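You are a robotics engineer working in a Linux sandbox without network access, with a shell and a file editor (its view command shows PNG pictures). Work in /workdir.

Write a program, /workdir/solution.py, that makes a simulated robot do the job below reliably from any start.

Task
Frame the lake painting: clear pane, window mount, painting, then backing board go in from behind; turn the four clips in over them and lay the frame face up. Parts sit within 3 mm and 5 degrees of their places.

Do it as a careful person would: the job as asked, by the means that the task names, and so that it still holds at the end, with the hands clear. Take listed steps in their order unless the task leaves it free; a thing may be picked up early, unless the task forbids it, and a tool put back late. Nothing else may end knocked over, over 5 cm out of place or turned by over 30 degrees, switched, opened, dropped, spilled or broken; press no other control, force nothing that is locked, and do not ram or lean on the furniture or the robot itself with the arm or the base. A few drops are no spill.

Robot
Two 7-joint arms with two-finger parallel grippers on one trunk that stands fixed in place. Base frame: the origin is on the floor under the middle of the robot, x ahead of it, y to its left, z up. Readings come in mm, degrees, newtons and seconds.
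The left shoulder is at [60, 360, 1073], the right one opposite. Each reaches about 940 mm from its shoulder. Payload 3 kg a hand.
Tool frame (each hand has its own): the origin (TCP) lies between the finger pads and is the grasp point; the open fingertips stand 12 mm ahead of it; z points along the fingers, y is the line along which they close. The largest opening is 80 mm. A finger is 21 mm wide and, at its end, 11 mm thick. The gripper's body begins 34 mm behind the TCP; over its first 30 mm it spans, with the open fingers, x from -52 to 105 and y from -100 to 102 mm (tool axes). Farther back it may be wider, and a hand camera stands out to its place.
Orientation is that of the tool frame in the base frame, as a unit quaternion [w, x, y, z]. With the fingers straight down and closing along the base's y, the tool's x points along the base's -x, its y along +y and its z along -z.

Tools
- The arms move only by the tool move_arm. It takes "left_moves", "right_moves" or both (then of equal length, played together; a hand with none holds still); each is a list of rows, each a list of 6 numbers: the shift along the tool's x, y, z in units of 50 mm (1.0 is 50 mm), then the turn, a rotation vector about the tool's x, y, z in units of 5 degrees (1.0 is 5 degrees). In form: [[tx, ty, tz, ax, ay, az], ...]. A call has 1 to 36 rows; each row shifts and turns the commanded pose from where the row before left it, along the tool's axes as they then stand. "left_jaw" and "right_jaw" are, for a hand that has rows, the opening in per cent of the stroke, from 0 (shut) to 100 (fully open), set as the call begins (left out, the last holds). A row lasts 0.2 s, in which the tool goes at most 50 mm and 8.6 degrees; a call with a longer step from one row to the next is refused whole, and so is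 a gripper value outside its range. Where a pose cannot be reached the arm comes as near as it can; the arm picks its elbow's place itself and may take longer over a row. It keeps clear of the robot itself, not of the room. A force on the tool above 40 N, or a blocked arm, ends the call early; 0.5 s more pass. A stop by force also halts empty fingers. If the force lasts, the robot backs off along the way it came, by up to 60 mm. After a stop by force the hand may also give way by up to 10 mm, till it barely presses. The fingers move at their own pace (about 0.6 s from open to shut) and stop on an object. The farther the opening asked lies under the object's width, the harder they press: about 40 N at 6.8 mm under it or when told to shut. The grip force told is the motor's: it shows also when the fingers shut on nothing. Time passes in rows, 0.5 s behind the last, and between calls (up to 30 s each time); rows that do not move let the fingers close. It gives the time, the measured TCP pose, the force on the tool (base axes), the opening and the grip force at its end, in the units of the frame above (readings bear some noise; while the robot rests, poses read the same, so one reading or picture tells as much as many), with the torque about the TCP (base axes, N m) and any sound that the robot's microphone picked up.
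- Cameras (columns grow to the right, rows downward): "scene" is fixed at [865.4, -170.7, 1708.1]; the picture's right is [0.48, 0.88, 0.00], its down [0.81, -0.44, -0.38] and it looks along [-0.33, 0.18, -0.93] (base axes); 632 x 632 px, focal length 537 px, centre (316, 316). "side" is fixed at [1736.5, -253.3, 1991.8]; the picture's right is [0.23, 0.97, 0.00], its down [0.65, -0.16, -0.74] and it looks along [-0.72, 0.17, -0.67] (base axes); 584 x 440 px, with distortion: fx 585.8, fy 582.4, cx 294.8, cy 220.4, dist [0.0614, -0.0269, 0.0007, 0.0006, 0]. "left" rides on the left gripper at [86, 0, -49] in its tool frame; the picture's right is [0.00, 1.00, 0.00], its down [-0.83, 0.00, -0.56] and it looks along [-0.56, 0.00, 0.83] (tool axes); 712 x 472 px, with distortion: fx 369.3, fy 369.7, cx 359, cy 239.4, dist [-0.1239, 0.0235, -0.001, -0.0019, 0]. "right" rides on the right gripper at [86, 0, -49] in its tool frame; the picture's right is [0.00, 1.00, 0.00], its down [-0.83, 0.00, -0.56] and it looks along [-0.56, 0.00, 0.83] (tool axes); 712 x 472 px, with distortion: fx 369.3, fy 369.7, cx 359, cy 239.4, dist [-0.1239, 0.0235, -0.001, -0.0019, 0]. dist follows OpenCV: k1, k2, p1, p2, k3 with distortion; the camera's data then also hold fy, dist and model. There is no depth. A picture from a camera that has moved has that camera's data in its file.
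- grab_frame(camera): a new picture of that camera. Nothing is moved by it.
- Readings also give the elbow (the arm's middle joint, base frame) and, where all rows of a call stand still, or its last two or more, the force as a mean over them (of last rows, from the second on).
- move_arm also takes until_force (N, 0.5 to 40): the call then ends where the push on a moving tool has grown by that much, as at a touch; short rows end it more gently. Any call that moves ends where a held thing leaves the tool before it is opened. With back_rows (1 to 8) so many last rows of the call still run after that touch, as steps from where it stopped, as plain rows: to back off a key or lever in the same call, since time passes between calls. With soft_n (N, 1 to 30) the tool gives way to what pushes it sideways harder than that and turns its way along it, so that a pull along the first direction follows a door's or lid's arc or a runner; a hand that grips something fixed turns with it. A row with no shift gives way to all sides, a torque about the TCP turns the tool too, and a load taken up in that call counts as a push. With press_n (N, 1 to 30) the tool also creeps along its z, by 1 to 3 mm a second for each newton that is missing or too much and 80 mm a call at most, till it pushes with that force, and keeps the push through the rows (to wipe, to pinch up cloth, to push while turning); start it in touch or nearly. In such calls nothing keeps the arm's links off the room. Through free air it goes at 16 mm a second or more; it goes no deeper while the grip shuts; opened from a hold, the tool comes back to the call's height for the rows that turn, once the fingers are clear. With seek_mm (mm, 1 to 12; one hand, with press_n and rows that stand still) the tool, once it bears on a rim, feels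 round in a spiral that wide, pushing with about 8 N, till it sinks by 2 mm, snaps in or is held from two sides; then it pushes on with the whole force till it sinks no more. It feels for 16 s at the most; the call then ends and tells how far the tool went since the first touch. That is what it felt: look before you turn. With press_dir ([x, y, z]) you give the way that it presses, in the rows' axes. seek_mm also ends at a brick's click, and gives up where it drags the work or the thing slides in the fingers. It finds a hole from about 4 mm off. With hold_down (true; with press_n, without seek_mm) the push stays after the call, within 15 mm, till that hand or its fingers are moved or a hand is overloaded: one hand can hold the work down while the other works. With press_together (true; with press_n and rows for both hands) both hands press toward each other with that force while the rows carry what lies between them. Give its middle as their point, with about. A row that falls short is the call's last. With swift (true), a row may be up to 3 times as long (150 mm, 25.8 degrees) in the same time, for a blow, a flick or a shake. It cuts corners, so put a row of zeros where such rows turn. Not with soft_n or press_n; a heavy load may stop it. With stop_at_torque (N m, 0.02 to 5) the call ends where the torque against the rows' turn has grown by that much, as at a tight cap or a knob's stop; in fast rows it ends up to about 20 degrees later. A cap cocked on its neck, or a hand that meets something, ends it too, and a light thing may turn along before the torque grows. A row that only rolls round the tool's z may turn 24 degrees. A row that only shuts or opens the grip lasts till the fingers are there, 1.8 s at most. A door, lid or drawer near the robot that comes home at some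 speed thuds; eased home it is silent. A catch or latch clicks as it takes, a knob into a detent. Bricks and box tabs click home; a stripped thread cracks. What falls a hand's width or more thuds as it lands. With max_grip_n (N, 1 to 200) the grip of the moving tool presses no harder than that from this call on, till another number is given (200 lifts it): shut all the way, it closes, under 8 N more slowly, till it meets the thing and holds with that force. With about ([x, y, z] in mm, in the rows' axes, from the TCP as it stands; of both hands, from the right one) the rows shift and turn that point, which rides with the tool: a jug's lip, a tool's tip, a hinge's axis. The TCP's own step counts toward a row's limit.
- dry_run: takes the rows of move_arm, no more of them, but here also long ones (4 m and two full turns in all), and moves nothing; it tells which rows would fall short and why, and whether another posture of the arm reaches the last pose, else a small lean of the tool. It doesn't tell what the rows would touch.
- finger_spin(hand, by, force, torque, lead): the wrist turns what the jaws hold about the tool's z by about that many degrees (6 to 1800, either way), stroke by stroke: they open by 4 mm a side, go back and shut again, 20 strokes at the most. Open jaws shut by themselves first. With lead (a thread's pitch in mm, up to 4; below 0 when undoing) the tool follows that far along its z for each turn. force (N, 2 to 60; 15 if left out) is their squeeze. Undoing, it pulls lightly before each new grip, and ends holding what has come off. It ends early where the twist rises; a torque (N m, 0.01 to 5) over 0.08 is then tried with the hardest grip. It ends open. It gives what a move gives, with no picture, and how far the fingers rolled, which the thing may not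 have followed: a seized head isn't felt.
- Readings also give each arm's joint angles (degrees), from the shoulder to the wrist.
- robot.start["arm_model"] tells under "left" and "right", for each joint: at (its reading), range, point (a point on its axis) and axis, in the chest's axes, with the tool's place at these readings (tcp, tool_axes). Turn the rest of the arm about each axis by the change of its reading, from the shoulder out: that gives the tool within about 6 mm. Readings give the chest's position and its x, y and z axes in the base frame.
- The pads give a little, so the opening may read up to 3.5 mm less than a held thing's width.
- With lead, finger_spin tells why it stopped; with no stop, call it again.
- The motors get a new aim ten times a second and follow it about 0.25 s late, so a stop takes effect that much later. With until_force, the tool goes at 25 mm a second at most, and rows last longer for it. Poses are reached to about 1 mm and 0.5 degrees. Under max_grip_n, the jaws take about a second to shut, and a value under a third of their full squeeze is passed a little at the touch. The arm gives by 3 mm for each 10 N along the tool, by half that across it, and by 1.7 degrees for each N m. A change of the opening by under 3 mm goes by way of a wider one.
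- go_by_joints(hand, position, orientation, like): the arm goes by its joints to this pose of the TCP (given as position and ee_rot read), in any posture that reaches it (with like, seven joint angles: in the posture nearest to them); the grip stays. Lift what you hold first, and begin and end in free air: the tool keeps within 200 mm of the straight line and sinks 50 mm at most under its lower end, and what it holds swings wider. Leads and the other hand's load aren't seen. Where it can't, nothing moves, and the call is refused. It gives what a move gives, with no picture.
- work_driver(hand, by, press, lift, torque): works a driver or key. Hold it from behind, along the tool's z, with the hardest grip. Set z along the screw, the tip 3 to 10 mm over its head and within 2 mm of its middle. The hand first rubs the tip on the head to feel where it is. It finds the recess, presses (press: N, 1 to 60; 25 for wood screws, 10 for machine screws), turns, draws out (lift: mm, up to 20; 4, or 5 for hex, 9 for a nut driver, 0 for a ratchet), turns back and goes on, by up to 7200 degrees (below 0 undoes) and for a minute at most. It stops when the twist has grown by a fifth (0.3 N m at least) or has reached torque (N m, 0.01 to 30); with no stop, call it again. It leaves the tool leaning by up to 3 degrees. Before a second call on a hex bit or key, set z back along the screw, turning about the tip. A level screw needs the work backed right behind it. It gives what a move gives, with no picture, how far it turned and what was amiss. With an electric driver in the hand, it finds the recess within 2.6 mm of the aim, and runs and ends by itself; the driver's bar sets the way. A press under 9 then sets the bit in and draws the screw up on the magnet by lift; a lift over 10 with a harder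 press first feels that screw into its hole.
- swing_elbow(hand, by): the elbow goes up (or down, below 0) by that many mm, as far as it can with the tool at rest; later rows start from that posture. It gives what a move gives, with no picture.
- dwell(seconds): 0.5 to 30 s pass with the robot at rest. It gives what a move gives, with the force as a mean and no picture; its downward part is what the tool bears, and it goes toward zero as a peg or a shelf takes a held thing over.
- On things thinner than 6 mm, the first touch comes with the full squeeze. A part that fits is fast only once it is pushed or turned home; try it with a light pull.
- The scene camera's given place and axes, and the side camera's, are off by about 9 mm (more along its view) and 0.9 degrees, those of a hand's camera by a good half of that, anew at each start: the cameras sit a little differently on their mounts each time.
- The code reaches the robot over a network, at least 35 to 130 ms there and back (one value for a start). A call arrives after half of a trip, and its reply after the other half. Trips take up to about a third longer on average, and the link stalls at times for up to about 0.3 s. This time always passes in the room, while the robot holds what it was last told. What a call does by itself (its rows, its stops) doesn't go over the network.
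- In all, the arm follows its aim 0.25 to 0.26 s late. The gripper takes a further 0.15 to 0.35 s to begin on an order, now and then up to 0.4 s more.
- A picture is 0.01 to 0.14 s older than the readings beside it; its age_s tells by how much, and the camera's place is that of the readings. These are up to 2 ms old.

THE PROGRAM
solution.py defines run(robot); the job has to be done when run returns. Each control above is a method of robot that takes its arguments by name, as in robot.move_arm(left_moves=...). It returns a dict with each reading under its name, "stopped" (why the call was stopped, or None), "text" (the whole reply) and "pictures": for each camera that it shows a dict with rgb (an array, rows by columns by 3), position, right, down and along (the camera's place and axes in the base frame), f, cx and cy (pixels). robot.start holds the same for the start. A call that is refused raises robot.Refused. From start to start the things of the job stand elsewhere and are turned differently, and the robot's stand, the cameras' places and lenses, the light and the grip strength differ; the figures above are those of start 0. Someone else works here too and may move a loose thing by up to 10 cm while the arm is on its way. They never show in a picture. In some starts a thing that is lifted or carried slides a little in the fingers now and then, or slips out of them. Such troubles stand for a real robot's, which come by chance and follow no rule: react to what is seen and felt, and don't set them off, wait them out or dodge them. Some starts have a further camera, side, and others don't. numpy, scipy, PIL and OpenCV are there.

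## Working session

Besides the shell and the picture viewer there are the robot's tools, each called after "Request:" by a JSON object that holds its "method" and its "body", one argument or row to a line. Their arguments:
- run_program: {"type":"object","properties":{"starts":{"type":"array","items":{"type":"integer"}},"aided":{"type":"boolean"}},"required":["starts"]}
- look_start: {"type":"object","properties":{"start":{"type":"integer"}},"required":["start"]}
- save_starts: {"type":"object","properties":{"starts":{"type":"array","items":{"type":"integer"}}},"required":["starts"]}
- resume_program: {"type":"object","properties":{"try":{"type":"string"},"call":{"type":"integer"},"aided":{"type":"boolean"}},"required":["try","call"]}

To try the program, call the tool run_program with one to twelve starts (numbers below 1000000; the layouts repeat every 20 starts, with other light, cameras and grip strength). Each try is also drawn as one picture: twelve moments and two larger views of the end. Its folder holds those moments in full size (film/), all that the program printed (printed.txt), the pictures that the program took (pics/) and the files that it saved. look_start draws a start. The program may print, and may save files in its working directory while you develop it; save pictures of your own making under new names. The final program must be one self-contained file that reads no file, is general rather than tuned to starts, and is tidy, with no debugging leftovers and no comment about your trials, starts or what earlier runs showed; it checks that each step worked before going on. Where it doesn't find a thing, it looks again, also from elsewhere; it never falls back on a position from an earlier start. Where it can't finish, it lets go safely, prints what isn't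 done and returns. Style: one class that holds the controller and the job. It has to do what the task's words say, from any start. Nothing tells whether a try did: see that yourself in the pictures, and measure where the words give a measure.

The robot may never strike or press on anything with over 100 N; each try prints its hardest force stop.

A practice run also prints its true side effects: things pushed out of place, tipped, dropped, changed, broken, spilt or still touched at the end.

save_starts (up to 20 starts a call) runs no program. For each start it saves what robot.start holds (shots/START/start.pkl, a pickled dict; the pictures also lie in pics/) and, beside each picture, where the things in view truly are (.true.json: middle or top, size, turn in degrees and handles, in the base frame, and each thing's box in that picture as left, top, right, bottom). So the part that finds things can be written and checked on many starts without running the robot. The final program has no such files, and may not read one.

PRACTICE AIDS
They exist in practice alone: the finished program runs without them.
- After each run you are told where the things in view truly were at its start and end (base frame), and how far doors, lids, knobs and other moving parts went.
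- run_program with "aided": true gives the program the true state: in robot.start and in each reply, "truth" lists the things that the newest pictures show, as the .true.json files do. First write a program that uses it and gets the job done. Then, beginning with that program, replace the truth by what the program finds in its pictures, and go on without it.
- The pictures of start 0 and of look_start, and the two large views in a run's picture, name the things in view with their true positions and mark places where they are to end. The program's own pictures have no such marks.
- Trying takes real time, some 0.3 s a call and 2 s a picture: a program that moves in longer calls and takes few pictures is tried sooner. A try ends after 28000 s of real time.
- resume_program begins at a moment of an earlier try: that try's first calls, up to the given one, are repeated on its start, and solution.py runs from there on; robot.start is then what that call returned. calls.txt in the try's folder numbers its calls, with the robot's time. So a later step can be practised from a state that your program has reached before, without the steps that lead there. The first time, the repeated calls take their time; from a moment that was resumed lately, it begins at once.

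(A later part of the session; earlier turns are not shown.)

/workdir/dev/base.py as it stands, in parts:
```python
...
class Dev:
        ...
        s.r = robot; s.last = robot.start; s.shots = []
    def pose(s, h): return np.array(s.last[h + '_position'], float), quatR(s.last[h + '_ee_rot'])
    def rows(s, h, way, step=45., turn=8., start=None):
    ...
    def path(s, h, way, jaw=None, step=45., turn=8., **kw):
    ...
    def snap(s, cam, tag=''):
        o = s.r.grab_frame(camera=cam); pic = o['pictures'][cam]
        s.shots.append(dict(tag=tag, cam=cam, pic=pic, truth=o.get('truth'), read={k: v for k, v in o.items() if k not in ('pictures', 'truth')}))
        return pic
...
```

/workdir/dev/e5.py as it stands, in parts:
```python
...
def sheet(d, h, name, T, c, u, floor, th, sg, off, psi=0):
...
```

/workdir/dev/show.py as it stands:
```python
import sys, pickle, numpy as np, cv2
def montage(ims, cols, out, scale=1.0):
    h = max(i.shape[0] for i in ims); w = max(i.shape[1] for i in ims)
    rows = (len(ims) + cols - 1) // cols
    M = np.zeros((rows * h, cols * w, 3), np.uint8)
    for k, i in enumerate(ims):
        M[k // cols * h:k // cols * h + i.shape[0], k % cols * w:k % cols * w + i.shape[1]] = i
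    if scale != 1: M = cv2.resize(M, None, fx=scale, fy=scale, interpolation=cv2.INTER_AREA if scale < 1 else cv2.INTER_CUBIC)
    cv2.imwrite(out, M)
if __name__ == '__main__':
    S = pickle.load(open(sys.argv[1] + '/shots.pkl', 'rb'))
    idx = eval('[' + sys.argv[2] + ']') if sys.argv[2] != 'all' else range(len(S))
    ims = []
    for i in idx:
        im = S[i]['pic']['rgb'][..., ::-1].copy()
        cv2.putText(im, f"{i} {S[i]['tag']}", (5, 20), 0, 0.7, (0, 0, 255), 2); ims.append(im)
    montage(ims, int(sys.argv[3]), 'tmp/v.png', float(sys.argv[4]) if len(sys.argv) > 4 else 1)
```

View /workdir/tmp/v.png

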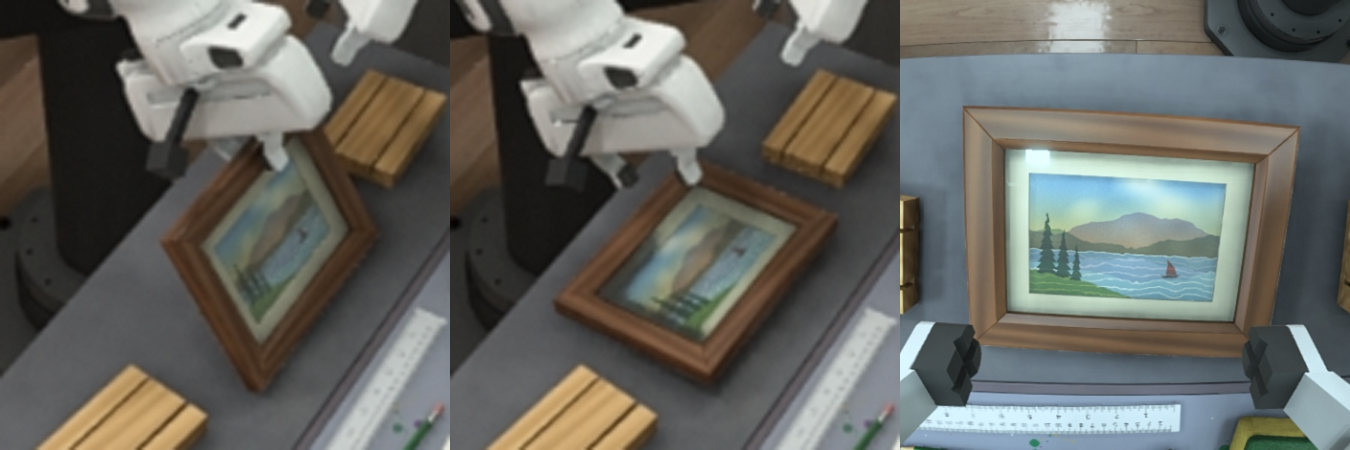

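```bash
cd /workdir
mkdir -p src; cat > src/a_head.py <<'EOF'
"""Frames the lake painting: four sheets go into the frame, the clips are turned, the frame is turned over.

Poses are 4x4 matrices in the base frame (mm). The frame's and a block's own axes have their origin on the
table, x along the long side, y away from the robot and z up. A sheet's have their origin in its middle, x
along its long side, y towards its top edge and z out of its face.
"""
import itertools

import cv2
import numpy as np
from scipy.ndimage import gaussian_filter1d
from scipy.optimize import least_squares
from scipy.spatial.transform import Rotation

HANDS = ("left", "right")
OTHER = {"left": "right", "right": "left"}
UP = np.array([0.0, 0.0, 1.0])

# The things: half lengths and heights in mm.
TABLE_GUESS = 760.0
FRAME, FRAME_HEIGHT = np.array([110.6, 85.1]), 18.0
REBATE, REBATE_FLOOR = np.array([90.0, 64.5]), 8.0
PIVOTS, FIN_HEIGHT = np.array([100.5, 75.0]), 10.0
BLOCK, BLOCK_HEIGHT = np.array([65.0, 44.0]), 22.0
SLOT, SLOT_FLOOR, SLOT_LEAN = 22.0, 6.0, 3.7
SHEET = np.array([89.0, 63.5])
SHEETS = {"clear pane": 2.0, "window mount": 2.0, "painting": 2.0, "backing board": 3.0}

# The hand: fingertips, camera and the balls (x, y, z, radius) that wrap it, in the tool's axes.
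TIP, TIP_THICKNESS = 12.0, 11.0
CAMERA = np.array([[0, -0.8271, -0.562, 86], [1, 0, 0, 0], [0, -0.562, 0.8271, -49], [0, 0, 0, 1]])
HAND_BALLS = np.array(
    [(x, y, z, 20) for x in (-14, 14) for y in range(-84, 85, 28) for z in (-53, -84)]
    + [(-34, 0, -53, 20), (50, 0, -80, 22), (87, 0, -56, 27), (0, 0, -135, 62), (0, 0, -200, 62), (0, 0, -255, 62)],
    float)


def shift(x=0.0, y=0.0, z=0.0):
    pose = np.eye(4)
    pose[:3, 3] = x, y, z
    return pose


def turn(axis, degrees):
    pose = np.eye(4)
    pose[:3, :3] = Rotation.from_euler(axis, degrees, degrees=True).as_matrix()
    return pose


def inverse(pose):
    return np.linalg.inv(pose)


def place(pose, points):
    return np.asarray(points, float) @ pose[:3, :3].T + pose[:3, 3]


def yaw(pose):
    return np.degrees(np.arctan2(pose[1, 0], pose[0, 0]))


def apart(a, b):
    """Distance and angle between two poses."""
    angle = Rotation.from_matrix(a[:3, :3].T @ b[:3, :3]).magnitude()
    return np.linalg.norm(a[:3, 3] - b[:3, 3]), np.degrees(angle)


def between(a, b, step, angle):
    """Evenly spaced poses after a, up to b."""
    distance, degrees = apart(a, b)
    count = max(1, int(np.ceil(max(distance / step, degrees / angle))))
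    rotation = Rotation.from_matrix(a[:3, :3].T @ b[:3, :3]).as_rotvec()
    poses = np.tile(np.eye(4), (count, 1, 1))
    share = np.arange(1, count + 1)[:, None] / count
    poses[:, :3, :3] = a[:3, :3] @ Rotation.from_rotvec(rotation * share).as_matrix()
    poses[:, :3, 3] = a[:3, 3] + (b[:3, 3] - a[:3, 3]) * share
    return list(poses)


def fingers_down(spin=0.0):
    """The tool pointing down and closing along y, then spun about the vertical."""
    return turn("z", spin) @ turn("y", 180)


class Framer:
    """The controller and the job. A step that does not work out raises RuntimeError."""

    def __init__(self, robot):
        self.robot = robot
        self.readings = dict(robot.start)
        self.random = np.random.default_rng(0)
        self.arms = {hand: self.arm_model(hand) for hand in HANDS}
        self.mounts = {hand: np.eye(4) for hand in HANDS}
        self.table = TABLE_GUESS
        self.edge = None
        self.frame = None
        self.blocks = []
        self.slots = {}
        self.seated = []
        self.clips_turned = False
        self.face_up = False

EOF
cat > src/b_arm.py <<'EOF'
    # ---- Readings and moves ----

    def call(self, control, **arguments):
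        reply = getattr(self.robot, control)(**arguments)
        self.readings.update(reply)
        return reply

    def tool(self, hand):
        w, x, y, z = self.readings[hand + "_ee_rot"]
        pose = shift(*self.readings[hand + "_position"])
        pose[:3, :3] = Rotation.from_quat([x, y, z, w]).as_matrix()
        return pose

    def joints(self, hand):
        return np.array(self.readings[hand + "_joint angles"], float)

    def gap(self, hand):
        return self.readings[hand + "_finger_gap"]

    def force(self, hand):
        """The force on the resting tool, as a mean."""
        return np.array(self.call("dwell", seconds=0.5)[hand + "_contact_force"])

    def rows(self, hand, way, step, angle):
        poses = [self.tool(hand)]
        for pose in way:
            poses += between(poses[-1], pose, step, angle)
        steps = inverse(np.array(poses[:-1])) @ np.array(poses[1:])
        turns = Rotation.from_matrix(steps[:, :3, :3]).as_rotvec(degrees=True)
        return np.hstack([steps[:, :3, 3] / 50, turns / 5]).tolist()

    def move(self, hand, *way, step=35.0, angle=7.0, jaw=None, **options):
        """Goes through the poses in straight lines. Tells whether it went on to the end without a stop."""
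        rows = self.rows(hand, way, step, angle)
        if jaw is not None:
            options[hand + "_jaw"] = jaw / 0.8
        for first in range(0, len(rows), 36):
            if self.call("move_arm", **{hand + "_moves": rows[first:first + 36]}, **options)["stopped"]:
                return False
        return True

    def go(self, hand, *way, **options):
        """A move that has to arrive."""
        unstopped = self.move(hand, *way, **options)
        for _ in range(2):
            distance, angle = apart(self.tool(hand), way[-1])
            if distance < 5 and angle < 2:
                return
            if not unstopped or distance > 25 or angle > 10:
                break
            unstopped = self.move(hand, way[-1], step=10)
        raise RuntimeError(f"the {hand} hand did not get where it was sent ({self.readings['stopped']})")

    def home_in(self, hand, goal, point=(0, 0, 0), within=(0.4, 0.4, 0.4), **options):
        """Corrects the pose till a point that rides with the tool is in place, measured along the frame's axes."""
        for attempt in range(7):
            now = self.tool(hand)
            miss = place(goal, point) - place(now, point)
            askew = apart(now, goal)[1] > 0.55
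            if not askew and (abs(miss @ self.frame[:3, :3]) < np.array(within) + 0.05 * attempt).all():
                return
            if not self.move(hand, goal if askew else shift(*miss) @ now, step=5, **options):
                return

    def grip(self, hand, gap, **options):
        self.call("move_arm", **{hand + "_moves": [[0] * 6], hand + "_jaw": gap / 0.8}, **options)
        return self.gap(hand)

    def feel(self, hand, goal, force=2.5, step=2.0):
        """Creeps towards a pose. Tells whether something stood in the way."""
        unloaded = self.force(hand)
        for _ in range(4):
            if self.move(hand, goal, step=step, until_force=force):
                return False
            if np.linalg.norm(self.force(hand) - unloaded) > 0.5 * force:
                return True
        return True

    def lift(self, hand, height):
        self.move(hand, shift(z=height) @ self.tool(hand))

    def in_reach(self, hand, way):
        reply = self.robot.dry_run(**{hand + "_moves": self.rows(hand, way, 200, 45)})
        return "every row is in reach" in reply["text"]

    # ---- The arms' model, and ways through free air ----

    def arm_model(self, hand):
        model = self.robot.start["arm_model"][hand]
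        chest = shift(*self.robot.start["chest position"])
        chest[:3, :3] = np.transpose(self.robot.start["chest axes"])
        points = place(chest, model["point"])
        axes = np.array(model["axis"]) @ chest[:3, :3].T
        axes /= np.linalg.norm(axes, axis=1, keepdims=True)
        twists = np.zeros((7, 4, 4))
        twists[:, :3, :3] = np.cross(np.eye(3), axes[:, None])
        twists[:, :3, 3] = np.cross(points, axes)
        tool = shift(*model["tcp"])
        tool[:3, :3] = np.transpose(model["tool_axes"])
        low, high = np.transpose(model["range"])
        return dict(at=np.array(model["at"]), low=low, high=high, points=points, axes=axes, twists=twists,
                    tool=chest @ tool)

    def links(self, hand, postures):
        """Tool poses, joint points and joint axes for many postures at once."""
        arm = self.arms[hand]
        angles = np.radians(postures - arm["at"])[:, :, None, None]
        chain = np.tile(np.eye(4), (len(postures), 1, 1))
        points, axes = [], []
        for joint, twist in enumerate(arm["twists"]):
            points.append(chain[:, :3, :3] @ arm["points"][joint] + chain[:, :3, 3])
            axes.append(chain[:, :3, :3] @ arm["axes"][joint])
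            angle = angles[:, joint]
            chain = chain @ (np.eye(4) + np.sin(angle) * twist + (1 - np.cos(angle)) * (twist @ twist))
        return chain @ arm["tool"], np.stack(points, 1), np.stack(axes, 1)

    def solve(self, hand, goals, postures, rounds=45):
        """Postures for many goals, and how far each stays from the joints' limits (below 0: out of reach)."""
        arm = self.arms[hand]
        middle, half = (arm["high"] + arm["low"]) / 2, (arm["high"] - arm["low"]) / 2
        goals = np.asarray(goals)
        postures = np.broadcast_to(postures, (len(goals), 7))
        for left in range(rounds, -1, -1):
            tools, points, axes = self.links(hand, postures)
            twist = Rotation.from_matrix(goals[:, :3, :3] @ tools[:, :3, :3].swapaxes(1, 2)).as_rotvec()
            miss = np.hstack([goals[:, :3, 3] - tools[:, :3, 3], 300 * twist])
            if left == 0:
                break
            jacobian = np.dstack([np.cross(axes, tools[:, None, :3, 3] - points), 300 * axes]).swapaxes(1, 2)
            off_middle = (postures - middle) / half
            drift = (left > 5) * (-0.2 * off_middle ** 7 - 0.03 * off_middle * [0, 0, 1, 0, 0, 0, 0])
            rest = miss[..., None] - jacobian @ drift[..., None]
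            pull = np.linalg.solve(jacobian @ jacobian.swapaxes(1, 2) + 150 * np.eye(6), rest)
            change = drift + (jacobian.swapaxes(1, 2) @ pull)[..., 0]
            change *= np.minimum(1, 0.3 / (abs(change).max(1, keepdims=True) + 1e-9))
            postures = np.clip(postures + np.degrees(change), arm["low"], arm["high"])
        spare = np.minimum(postures - arm["low"], arm["high"] - postures)
        spare[:, 3] = np.minimum(spare[:, 3], 2 * (postures[:, 3] - 27))
        miss = np.linalg.norm(miss, axis=1)
        return postures, np.where(miss < 1.5, spare.min(1), -miss)

    def seeds(self, hand):
        """Postures to begin a search from: the present one, and the elbow up with the wrist in several ways."""
        wrists = [(0, 60, -130), (0, 60, 40), (110, 60, -110), (110, 60, 60), (-110, 60, -130), (-110, 60, 20)]
        return np.array([self.joints(hand)] + [(10, 30, 0, 100, *wrist) for wrist in wrists], float)

    def balls(self, hand, postures):
        """Middles and radii of balls that wrap the arm and the hand."""
        tools, points, _ = self.links(hand, postures)
        shoulder, elbow, wrist = points[:, 0], points[:, 3], points[:, 4]
        arm = [shoulder + (elbow - shoulder) * k for k in (0.3, 0.65, 1)]
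        arm += [elbow + (wrist - elbow) * k for k in (0.25, 0.5, 0.75, 1)]
        fingers = [(0, side * (self.gap(hand) / 2 + 7), -3, 16) for side in (-1, 1)]
        own = np.vstack([HAND_BALLS, fingers])
        middles = own[:, :3] @ tools[:, :3, :3].swapaxes(1, 2) + tools[:, None, :3, 3]
        return np.concatenate([np.stack(arm, 1), middles], 1), np.r_[85, 85, 85, 75, 80, 95, 95, own[:, 3]]

    def obstacles(self, but=None):
        """Boxes (pose, half lengths) for the table and for what stands on it."""
        table = shift(z=self.table) if self.edge is None else self.edge @ shift(y=2000)
        boxes = [(table @ shift(z=-25), (2000, 2000, 25))]
        if self.frame is not None:
            boxes.append((self.frame, (*FRAME, FRAME_HEIGHT + FIN_HEIGHT)))
        boxes += [(block, (*BLOCK, BLOCK_HEIGHT)) for block in self.blocks]
        if not self.slots:
            boxes += [(block, (SHEET[0], BLOCK[1], SLOT_FLOOR + 2 * SHEET[1])) for block in self.blocks]
        return boxes + [(self.standing(name), (*SHEET, 2)) for name in self.slots if name != but]

    def room(self, middles, radii, boxes):
        """The least distance of the balls from the boxes."""
        distances = [np.linalg.norm(np.maximum(abs(place(inverse(pose), middles)) - half, 0), axis=-1)
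                     for pose, half in boxes]
        return (np.min(distances, 0) - radii).min(-1)

    def clearance(self, hand, postures):
        """How far the arm keeps from the room and, with a wider berth, from the other arm."""
        middles, radii = self.balls(hand, postures)
        others, their_radii = self.balls(OTHER[hand], self.joints(OTHER[hand])[None])
        squares = (middles ** 2).sum(-1)[..., None] + (others[0] ** 2).sum(-1) - 2 * middles @ others[0].T
        from_arm = (np.sqrt(np.maximum(squares, 0)) - radii[:, None] - their_radii).min((1, 2))
        return np.minimum(self.room(middles, radii, self.obstacles()), from_arm - 25)

    def routes(self, hand, goal):
        """Free ways to a posture, straight or by one posture between, the shortest first."""
        start = self.joints(hand)
        arm = self.arms[hand]
        ends = self.clearance(hand, np.array([start, goal])) - 3
        share = np.linspace(0, 1, 41)
        needed = np.minimum(45, np.minimum(ends[0] + 200 * share, ends[1] + 200 * share[::-1]))
        for count, spread in ((1, 0), (40, 12), (60, 25), (80, 40)):
            vias = (start + goal) / 2 + self.random.normal(0, spread, (count, 7))
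            vias = np.clip(vias, arm["low"] + 8, arm["high"] - 8)
            ways = np.concatenate([np.linspace(start, vias, 21, axis=1)[:, :-1], np.linspace(vias, goal, 21, axis=1)], 1)
            free = (self.clearance(hand, ways.reshape(-1, 7)).reshape(count, -1) >= needed).all(1)
            lengths = np.linalg.norm(vias - start, axis=1) + np.linalg.norm(goal - vias, axis=1)
            for index in [i for i in np.argsort(lengths) if free[i]][:2]:
                yield [vias[index], goal] if spread else [goal]

    def travel(self, hand, pose, posture):
        """Takes the empty hand to a pose by its joints. Tells whether it got there."""
        for route in itertools.islice(self.routes(hand, posture), 3):
            stages = [self.joints(hand)]
            for corner in route:
                count = int(abs(corner - stages[-1]).max() // 60) + 1
                stages += list(np.linspace(stages[-1], corner, count + 1)[1:])
            poses = list(self.links(hand, np.array(stages[1:]))[0][:-1]) + [pose]
            try:
                for stage, through in zip(stages[1:], poses):
                    x, y, z, w = Rotation.from_matrix(through[:3, :3]).as_quat().tolist()
                    if self.call("go_by_joints", hand=hand, position=through[:3, 3].tolist(),
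                                 orientation=[w, x, y, z], like=stage.tolist())["stopped"]:
                        raise RuntimeError(f"the {hand} arm met something on its way")
            except self.robot.Refused:
                if abs(self.joints(hand) - stages[0]).max() > 1:
                    return False
                continue
            return apart(self.tool(hand), pose)[0] < 8
        return False

    def choose(self, hand, poses, costs=None):
        """The reachable ones of several poses as (index, posture), the most convenient first."""
        seeds = self.seeds(hand)
        index = np.repeat(np.arange(len(poses)), len(seeds))
        postures, spare = self.solve(hand, np.asarray(poses)[index], np.tile(seeds, (len(poses), 1)))
        clear = self.clearance(hand, postures)
        cost = (np.linalg.norm((postures - self.joints(hand)) * [1, 1, 1, 1, 0.7, 0.7, 0.4], axis=1) / 6
                + np.maximum(0, 35 - spare) + np.maximum(0, 40 - clear) / 3 + abs(postures[:, 2]) / 6)
        if costs is not None:
            cost += np.asarray(costs)[index]
        return [(index[i], postures[i]) for i in np.argsort(cost) if spare[i] > 4 and clear[i] > 5]

    def reach(self, hand, poses, costs=None):
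        """Takes the empty hand to one of several poses and tells to which."""
        for index, posture in self.choose(hand, poses, costs)[:6]:
            if self.travel(hand, poses[index], posture):
                return index
        raise RuntimeError(f"the {hand} arm has no free way to where it is needed")

    def park(self, hand):
        side = 1 if hand == "left" else -1
        x, y, _ = self.arms[hand]["points"][0]
        spot = shift(x, y, self.table + 370) @ turn("z", 25 * side) @ shift(430)
        if apart(self.tool(hand), spot)[0] > 30:
            self.reach(hand, [spot @ fingers_down(spin) for spin in range(0, 360, 45)])

EOF
cat > src/c_see.py <<'EOF'
    # ---- Pictures ----

    def snap(self, camera):
        """A picture, with its camera's pose and a mask of what the robot itself does not hide."""
        self.call("dwell", seconds=0.5)
        return self.view(camera, self.robot.grab_frame(camera=camera)["pictures"][camera])

    def view(self, camera, picture):
        pose = shift(*picture["position"])
        pose[:3, :3] = Rotation.from_matrix(np.transpose([picture[k] for k in ("right", "down", "along")])).as_matrix()
        view = dict(picture, camera=camera, told=pose, rgb=np.asarray(picture["rgb"], np.float32))
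        view["free"] = free = np.zeros(view["rgb"].shape[:2], np.uint8)
        free[3:-3, 3:-3] = 1
        for hand in HANDS:
            if hand == camera:
                for side in (-1, 1):
                    for corners in ([(x, y, z) for x in (-13, 13) for y in (-4, 15) for z in (-10, 14)],
                                    [(x, y, z) for x in (-13, 13) for y, z in ((2, -36), (32, -36), (17, 2), (2, 2))]):
                        corners = np.array(corners) * [1, side, 1] + [0, side * self.gap(hand) / 2, 0]
                        pixels, _ = self.project(view, place(self.tool(hand), corners))
                        cv2.fillConvexPoly(free, cv2.convexHull(pixels.astype(np.int32)), 0)
                continue
            middles, radii = self.balls(hand, self.joints(hand)[None])
            pixels, seen = self.project(view, middles[0])
            sizes = view["f"] * radii / np.linalg.norm(middles[0] - pose[:3, 3], axis=1)
            for pixel, size in zip(pixels[seen], sizes[seen]):
                cv2.circle(free, (int(pixel[0]), int(pixel[1])), int(size) + 3, 0, -1)
        return view

    def camera(self, view):
        return view["told"] @ self.mounts.get(view["camera"], np.eye(4))

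    def project(self, view, points):
        local = place(inverse(self.camera(view)), points)
        depth = np.maximum(local[..., 2], 1)
        x, y = np.clip(local[..., 0] / depth, -3, 3), np.clip(local[..., 1] / depth, -3, 3)
        k1, k2, p1, p2, k3 = view.get("dist", np.zeros(5))
        r2 = x * x + y * y
        radial = 1 + r2 * (k1 + r2 * (k2 + r2 * k3))
        column = view["f"] * (x * radial + 2 * p1 * x * y + p2 * (r2 + 2 * x * x)) + view["cx"]
        row = view.get("fy", view["f"]) * (y * radial + p1 * (r2 + 2 * y * y) + 2 * p2 * x * y) + view["cy"]
        return np.stack([column, row], -1), (local[..., 2] > 1) & (r2 < 3)

    def sample(self, view, points):
        """Colours at a two-dimensional array of points, and which of them are in sight."""
        pixels, seen = self.project(view, points)
        pixels = pixels.astype(np.float32)
        colours = cv2.remap(view["rgb"], pixels, None, cv2.INTER_LINEAR)
        return colours, seen & (cv2.remap(view["free"], pixels, None, cv2.INTER_NEAREST) > 0)

    def flatten(self, view, pose, half, pitch):
        """The picture as it lies on a pose's x-y plane; columns follow x and rows follow y."""
        x, y = np.meshgrid(*(np.arange(-int(h / pitch), int(h / pitch) + 1) * pitch for h in half))
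        return self.sample(view, place(pose, np.dstack([x, y, np.zeros_like(x)])))

    def woodiness(self, colours, seen):
        """How much redder than the table's grey each colour is, in units of the table's brightness."""
        ratio = (colours[..., 0] + 2) / (colours[..., 2] + 2)
        grey = seen & (ratio <= np.percentile(ratio[seen], 45))
        return (colours[..., 0] - np.median(ratio[grey]) * colours[..., 2]) / (np.median(colours[grey]) + 5)

    def search(self, view, pose, half, reach, angles, pitch, wood=None):
        """The pose, in the given one's plane, of the rectangle that shows best, and its score from 0 to 1.

        With wood (low, high) its inside has to be woodier than its outside; without, any kind of edge counts.
        """
        span = np.hypot(*half) + reach + 6 * pitch
        colours, seen = self.flatten(view, pose, (span, span), pitch)
        if seen.mean() < 0.05:
            return pose, 0.0
        if wood:
            image = np.clip((self.woodiness(colours, seen) - wood[0]) / (wood[1] - wood[0]), 0, 1).astype(np.float32)
        else:
            image = np.log(colours + 15)
        centre, steps, width = len(seen) // 2, int(reach / pitch), 2 if wood else 1
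        seen = cv2.erode(seen.astype(np.uint8), np.ones((2 * width + 1,) * 2))
        window = np.arange(-steps, steps + 1) + centre
        outside = np.hypot(*np.meshgrid(window - centre, window - centre)) > steps
        best = (0.0, pose)
        for angle in angles:
            warp = cv2.getRotationMatrix2D((centre, centre), float(angle), 1)
            turned = cv2.warpAffine(image, warp, seen.shape)
            visible = cv2.warpAffine(seen, warp, seen.shape, flags=cv2.INTER_NEAREST)
            score = np.zeros(outside.shape)
            for axis in (0, 1):
                across, mask = (turned, visible) if axis else (turned.swapaxes(0, 1), visible.T)
                slope = np.roll(across, -width, 0) - np.roll(across, width, 0)
                slope = cv2.blur(slope * (mask if wood else mask[..., None]), (int(16 / pitch) | 1, 2 * width - 1))
                if not wood:
                    slope = cv2.blur(np.sqrt(cv2.transform(slope * slope, np.ones((1, 3)))), (1, 3))
                    slope = slope / (slope + 0.12)
                for side in (-1, 1):
                    proof = np.clip(-side * slope, 0, 0.7) / 0.7 if wood else slope
                    proof = cv2.blur(proof[window + side * round(half[axis] / pitch)], (int(2 * half[1 - axis] / pitch) | 1, 1))
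                    proof = np.sqrt(np.maximum(proof[:, window], 0))
                    score += (proof if axis else proof.T) / 4
            score[outside] = 0
            row, column = np.unravel_index(score.argmax(), score.shape)
            if score[row, column] > best[0]:
                best = (score[row, column], pose @ turn("z", angle) @ shift((column - steps) * pitch, (row - steps) * pitch))
        return best[1], best[0]

    def trace(self, view, pose, half, span, depth=None):
        """Points on a rectangle's edges in its own plane: rows of axis, side, place along, offset outwards, weight.

        With a depth it is the top of a wooden thing that high, whose flanks may show; else it is a sheet.
        """
        eye = place(inverse(pose), self.camera(view)[:3, 3])
        offsets = np.arange(-span - 4, span + 4.1, 0.2)
        sides = []
        for axis, side in itertools.product((0, 1), (-1, 1)):
            flank = depth * max(0, side * eye[axis] - half[axis]) / (eye[2] + depth) if depth else 0
            pieces = int(half[1 - axis] / 7)
            along = np.linspace(3 - half[1 - axis], half[1 - axis] - 3, pieces * 10)
            points = np.zeros((len(along), len(offsets), 3))
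            points[..., axis] = side * (half[axis] + flank + offsets)
            points[..., 1 - axis] = along[:, None]
            colours, seen = self.sample(view, place(pose, points))
            sides += [(axis, side, along[k:k + 10].mean(), 0.4 if flank > 0.7 else 1, colours[k:k + 10].mean(0))
                      for k in range(0, len(along), 10) if seen[k:k + 10].all()]
        if len(sides) < 6:
            return np.zeros((0, 5))
        profiles = np.array([entry[4] for entry in sides])
        pixel = np.linalg.norm(eye) / view["f"] / 0.2
        if depth:
            wood = self.woodiness(profiles, np.ones(profiles.shape[:2], bool))
            strength = -gaussian_filter1d(wood, 0.9 * pixel, axis=1, order=1) * pixel / 0.022
        else:
            slope = gaussian_filter1d(np.log(profiles + 15), 0.5 * pixel, axis=1, order=1) * pixel
            strength = gaussian_filter1d(np.linalg.norm(slope, axis=2), 1.2 * pixel, axis=1) / 0.02
        peaks = np.where(abs(offsets) <= span, strength, 0).argmax(1)
        height = strength[np.arange(len(peaks)), peaks]
        clear = (height > 1) & (abs(offsets[peaks]) < span - 0.3)
        return np.array([(axis, side, along, offsets[peak], weight * good)
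                         for (axis, side, along, weight, _), peak, good in zip(sides, peaks, clear)])

    def fit(self, view, pose, half, spans, depth=None):
        """Refines a rectangle's pose. Gives the pose, the edge points that agree with it, and their share."""
        for span in spans:
            edges = self.trace(view, pose, half, span, depth)
            axis, side, along, offset, weight = edges.T
            if weight.sum() < 5:
                return pose, edges[:0], 0.0
            lever = np.where(axis == 0, -along, along) * side / 100
            terms = np.column_stack([side * (axis == 0), side * (axis == 1), lever, half[axis.astype(int)] / 100])
            damping = np.diag([0.01, 0.01, 0.01, 0.3])
            rest, scale = offset, span
            for _ in range(12):
                trust = weight / (1 + (rest / scale) ** 2) ** 2
                change = np.linalg.solve(terms.T @ (terms * trust[:, None]) + damping, terms.T @ (offset * trust))
                rest, scale = offset - terms @ change, max(0.8, 0.7 * scale)
            measured, pose = pose, pose @ shift(*change[:2]) @ turn("z", np.degrees(change[2] / 100))
        agree = (weight > 0) & (abs(rest) < 1.2)
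        points = np.zeros((len(edges), 3))
        points[:, 0] = np.where(axis == 0, side * (half[0] + offset), along)
        points[:, 1] = np.where(axis == 1, side * (half[1] + offset), along)
        found = np.column_stack([place(measured, points), axis, side, weight])[agree]
        if min(np.count_nonzero(found[:, 3] == k) for k in (0, 1)) < 3:
            return pose, found, 0.0
        return pose, found, agree.mean()

EOF
cat > dev/off.py <<'EOF'
import sys, pickle, types, numpy as np, cv2, glob, json, os, time
sys.path.insert(0, 'dev')
from show import montage
np.set_printoptions(precision=2, suppress=True, linewidth=170)
src = ''.join(open(f).read() for f in sorted(glob.glob('src/[a-z]_*.py')))
exec(compile(src, 'built', 'exec'))
def framer(start):
    return Framer(types.SimpleNamespace(start=start))
def draw(F, view, im, pose, half, col=(0, 255, 0)):
    c = np.array([(-1, -1), (1, -1), (1, 1), (-1, 1), (-1, -1)]) * half
    P = np.vstack([np.linspace(c[i], c[i + 1], 12) for i in range(4)])
    px, ok = F.project(view, place(pose, np.c_[P, np.zeros(len(P))]))
    k = im.shape[1] / view['rgb'].shape[1]
    for p in px[ok]: cv2.circle(im, tuple(np.round(((p + .5) * k - .5) * 16).astype(int).tolist()), 16, col, -1, cv2.LINE_AA, 4)
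def canvas(view, k=1):
    im = view['rgb'][..., ::-1] * (0.6 + 0.4 * view['free'][..., None])
    return cv2.resize(im.astype(np.uint8), None, fx=k, fy=k, interpolation=cv2.INTER_CUBIC)
EOF
cat > tmp/t1.py <<'EOF'
exec(open('dev/off.py').read())
ims=[]; L={}
for i in range(20):
    s=pickle.load(open(f'shots/{i}/start.pkl','rb')); F=framer(s); t0=time.time()
    v=F.view('scene',s['pictures']['scene']); im=canvas(v)
    T,sc=F.search(v,shift(600,0,778),FRAME,450,range(-90,90,3),4,(0.1,0.4))
    T2,pts,q=F.fit(v,T,FRAME,(7,4),18)
    draw(F,v,im,T2,FRAME); out=f'{i} frame {T2[:2,3]} {yaw(T2):.0f} {sc:.2f} {q:.2f} |'
    def blank(T,half):
        px,_=F.project(v,place(T,[(x*half[0],y*half[1],0) for x in(-1,1) for y in(-1,1)])); cv2.fillConvexPoly(v['free'],cv2.convexHull(px.astype(np.int32)),0)
    blank(T2,FRAME+6); L[i]=[T2]
    for k in range(3):
        B,sc=F.search(v,T2@shift(z=4),BLOCK,430,range(-90,90,6),4,(0.55,0.95))
        draw(F,v,im,B,BLOCK,(0,0,255) if k<2 else (255,0,0)); blank(B,BLOCK+50); out+=f' {B[:2,3].round()} {yaw(B):.0f} {sc:.2f}'; L[i].append(B)
    print(out,f'{time.time()-t0:.1f}s'); ims.append(cv2.resize(im,(380,380),interpolation=cv2.INTER_AREA))
montage(ims,5,'tmp/v.png'); pickle.dump(L,open('tmp/L.pkl','wb'))
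EOF
python3 tmp/t1.py
```

```text
0 frame [693.25  31.49] -46 0.99 0.69 | [ 844. -140.] -46 0.73 [531. 208.] -46 0.38 [801. 204.] -52 0.18 0.7s
1 frame [816.16   7.84] 87 1.00 0.93 | [ 771. -237.] 123 0.53 [792. 261.] 87 0.41 [989. 208.] 81 0.13 0.5s
2 frame [547.46 -94.35] -45 0.99 0.67 | [ 746. -240.] 9 0.49 [371.  97.] -45 0.28 [ 949. -149.] -45 0.14 0.5s
3 frame [592.75 -49.89] -39 0.99 0.87 | [ 767. -216.] -39 0.57 [437. 121.] -39 0.37 [941. -62.] -45 0.18 0.5s
4 frame [707.39  55.3 ] -47 1.00 0.98 | [ 846. -146.] -59 0.54 [534. 249.] -47 0.43 [730. 292.] 37 0.24 0.5s
5 frame [592.09  23.63] -50 0.99 0.83 | [ 722. -197.] -50 0.52 [901.  12.] -44 0.22 [269. 188.] 10 0.12 0.5s
6 frame [544.84 -15.85] -40 0.99 0.61 | [ 752. -205.] -22 0.59 [428. 195.] -76 0.34 [896.  -5.] -40 0.17 0.5s
7 frame [565.64  21.56] -37 1.00 0.94 | [ 709. -208.] -31 0.70 [347. 185.] -55 0.43 [957. -67.] -43 0.13 0.5s
8 frame [530.34 -49.84] -48 0.94 0.85 | [ 732. -219.] -18 0.64 [351. 161.] -54 0.31 [881. -47.] -42 0.20 0.5s
9 frame [626.44 -79.64] -47 0.99 0.62 | [ 806. -348.] -41 0.33 [477.  92.] -11 0.25 [1011.  -94.] -47 0.12 0.5s
10 frame [704.89 -17.74] -46 1.00 0.91 | [ 847. -285.] -40 0.60 [511. 130.] -52 0.39 [766. 177.] 32 0.12 0.5s
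11 frame [509.27 -36.55] -39 0.99 0.85 | [ 704. -229.] -57 0.61 [392. 188.] -51 0.30 [885. -36.] -45 0.19 0.5s
12 frame [682.08 -28.12] -46 0.99 0.92 | [ 849. -195.] -46 0.62 [536. 153.] -82 0.36 [1097. -100.] -28 0.18 0.5s
13 frame [ 550.78 -118.09] -47 0.96 0.85 | [ 722. -289.] -11 0.37 [377.  55.] -29 0.33 [903. -84.] -47 0.14 0.5s
14 frame [575.23  50.55] -40 1.00 0.67 | [ 727. -161.] -58 0.54 [433. 254.] -58 0.40 [582. 326.] -52 0.21 0.6s
15 frame [596.77 -12.43] -51 0.99 0.85 | [ 812. -183.] 15 0.48 [390. 149.] -45 0.26 [1009.  -69.] -39 0.11 0.5s
16 frame [518.04  42.15] -88 0.99 0.76 | [ 579. -230.] -112 0.51 [479. 258.] -70 0.43 [764. 164.] -10 0.27 0.5s
17 frame [618.77  48.87] -49 0.88 0.68 | [ 761. -149.] -31 0.39 [412. 211.] -25 0.30 [1018.  -39.] -43 0.25 0.5s
18 frame [ 590.3  -122.82] -43 0.99 0.69 | [ 731. -303.] -55 0.58 [422. 139.] -37 0.35 [ 912. -100.] -43 0.23 0.6s
19 frame [638.52 -64.71] -59 0.98 0.87 | [ 790. -247.] -35 0.48 [358.  50.] -59 0.23 [1033. -126.] -47 0.07 0.6s
```

```bash
cd /workdir; ls; ls src dev runs; cat src/a_head.py
```

```text
dev
pics
runs
shots
solution.py
src
start0
tmp
dev:
base.py
e1.py
e2.py
e3.py
e4.py
e5.py
e6.py
e7.py
kin.py
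off.py
show.py
vis0.py

runs:
002_start0
003_start0
004_start0
005_start0
006_start0
007_start0
008_start0

src:
a_head.py
b_arm.py
c_see.py
"""Frames the lake painting: four sheets go into the frame, the clips are turned, the frame is turned over.

Poses are 4x4 matrices in the base frame (mm). The frame's and a block's own axes have their origin on the
table, x along the long side, y away from the robot and z up. A sheet's have their origin in its middle, x
along its long side, y towards its top edge and z out of its face.
"""
import itertools

import cv2
import numpy as np
from scipy.ndimage import gaussian_filter1d
from scipy.optimize import least_squares
from scipy.spatial.transform import Rotation

HANDS = ("left", "right")
OTHER = {"left": "right", "right": "left"}
UP = np.array([0.0, 0.0, 1.0])

# The things: half lengths and heights in mm.
TABLE_GUESS = 760.0
FRAME, FRAME_HEIGHT = np.array([110.6, 85.1]), 18.0
REBATE, REBATE_FLOOR = np.array([90.0, 64.5]), 8.0
PIVOTS, FIN_HEIGHT = np.array([100.5, 75.0]), 10.0
BLOCK, BLOCK_HEIGHT = np.array([65.0, 44.0]), 22.0
SLOT, SLOT_FLOOR, SLOT_LEAN = 22.0, 6.0, 3.7
SHEET = np.array([89.0, 63.5])
SHEETS = {"clear pane": 2.0, "window mount": 2.0, "painting": 2.0, "backing board": 3.0}

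# The hand: fingertips, camera and the balls (x, y, z, radius) that wrap it, in the tool's axes.
TIP, TIP_THICKNESS = 12.0, 11.0
CAMERA = np.array([[0, -0.8271, -0.562, 86], [1, 0, 0, 0], [0, -0.562, 0.8271, -49], [0, 0, 0, 1]])
HAND_BALLS = np.array(
    [(x, y, z, 20) for x in (-14, 14) for y in range(-84, 85, 28) for z in (-53, -84)]
    + [(-34, 0, -53, 20), (50, 0, -80, 22), (87, 0, -56, 27), (0, 0, -135, 62), (0, 0, -200, 62), (0, 0, -255, 62)],
    float)


def shift(x=0.0, y=0.0, z=0.0):
    pose = np.eye(4)
    pose[:3, 3] = x, y, z
    return pose


def turn(axis, degrees):
    pose = np.eye(4)
    pose[:3, :3] = Rotation.from_euler(axis, degrees, degrees=True).as_matrix()
    return pose


def inverse(pose):
    return np.linalg.inv(pose)


def place(pose, points):
    return np.asarray(points, float) @ pose[:3, :3].T + pose[:3, 3]


def yaw(pose):
    return np.degrees(np.arctan2(pose[1, 0], pose[0, 0]))


def apart(a, b):
    """Distance and angle between two poses."""
    angle = Rotation.from_matrix(a[:3, :3].T @ b[:3, :3]).magnitude()
    return np.linalg.norm(a[:3, 3] - b[:3, 3]), np.degrees(angle)


def between(a, b, step, angle):
    """Evenly spaced poses after a, up to b."""
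    distance, degrees = apart(a, b)
    count = max(1, int(np.ceil(max(distance / step, degrees / angle))))
    rotation = Rotation.from_matrix(a[:3, :3].T @ b[:3, :3]).as_rotvec()
    poses = np.tile(np.eye(4), (count, 1, 1))
    share = np.arange(1, count + 1)[:, None] / count
    poses[:, :3, :3] = a[:3, :3] @ Rotation.from_rotvec(rotation * share).as_matrix()
    poses[:, :3, 3] = a[:3, 3] + (b[:3, 3] - a[:3, 3]) * share
    return list(poses)


def fingers_down(spin=0.0):
    """The tool pointing down and closing along y, then spun about the vertical."""
    return turn("z", spin) @ turn("y", 180)


class Framer:
    """The controller and the job. A step that does not work out raises RuntimeError."""

    def __init__(self, robot):
        self.robot = robot
        self.readings = dict(robot.start)
        self.random = np.random.default_rng(0)
        self.arms = {hand: self.arm_model(hand) for hand in HANDS}
        self.mounts = {hand: np.eye(4) for hand in HANDS}
        self.table = TABLE_GUESS
        self.edge = None
        self.frame = None
        self.blocks = []
        self.slots = {}
        self.seated = []
        self.clips_turned = False
        self.face_up = False
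```

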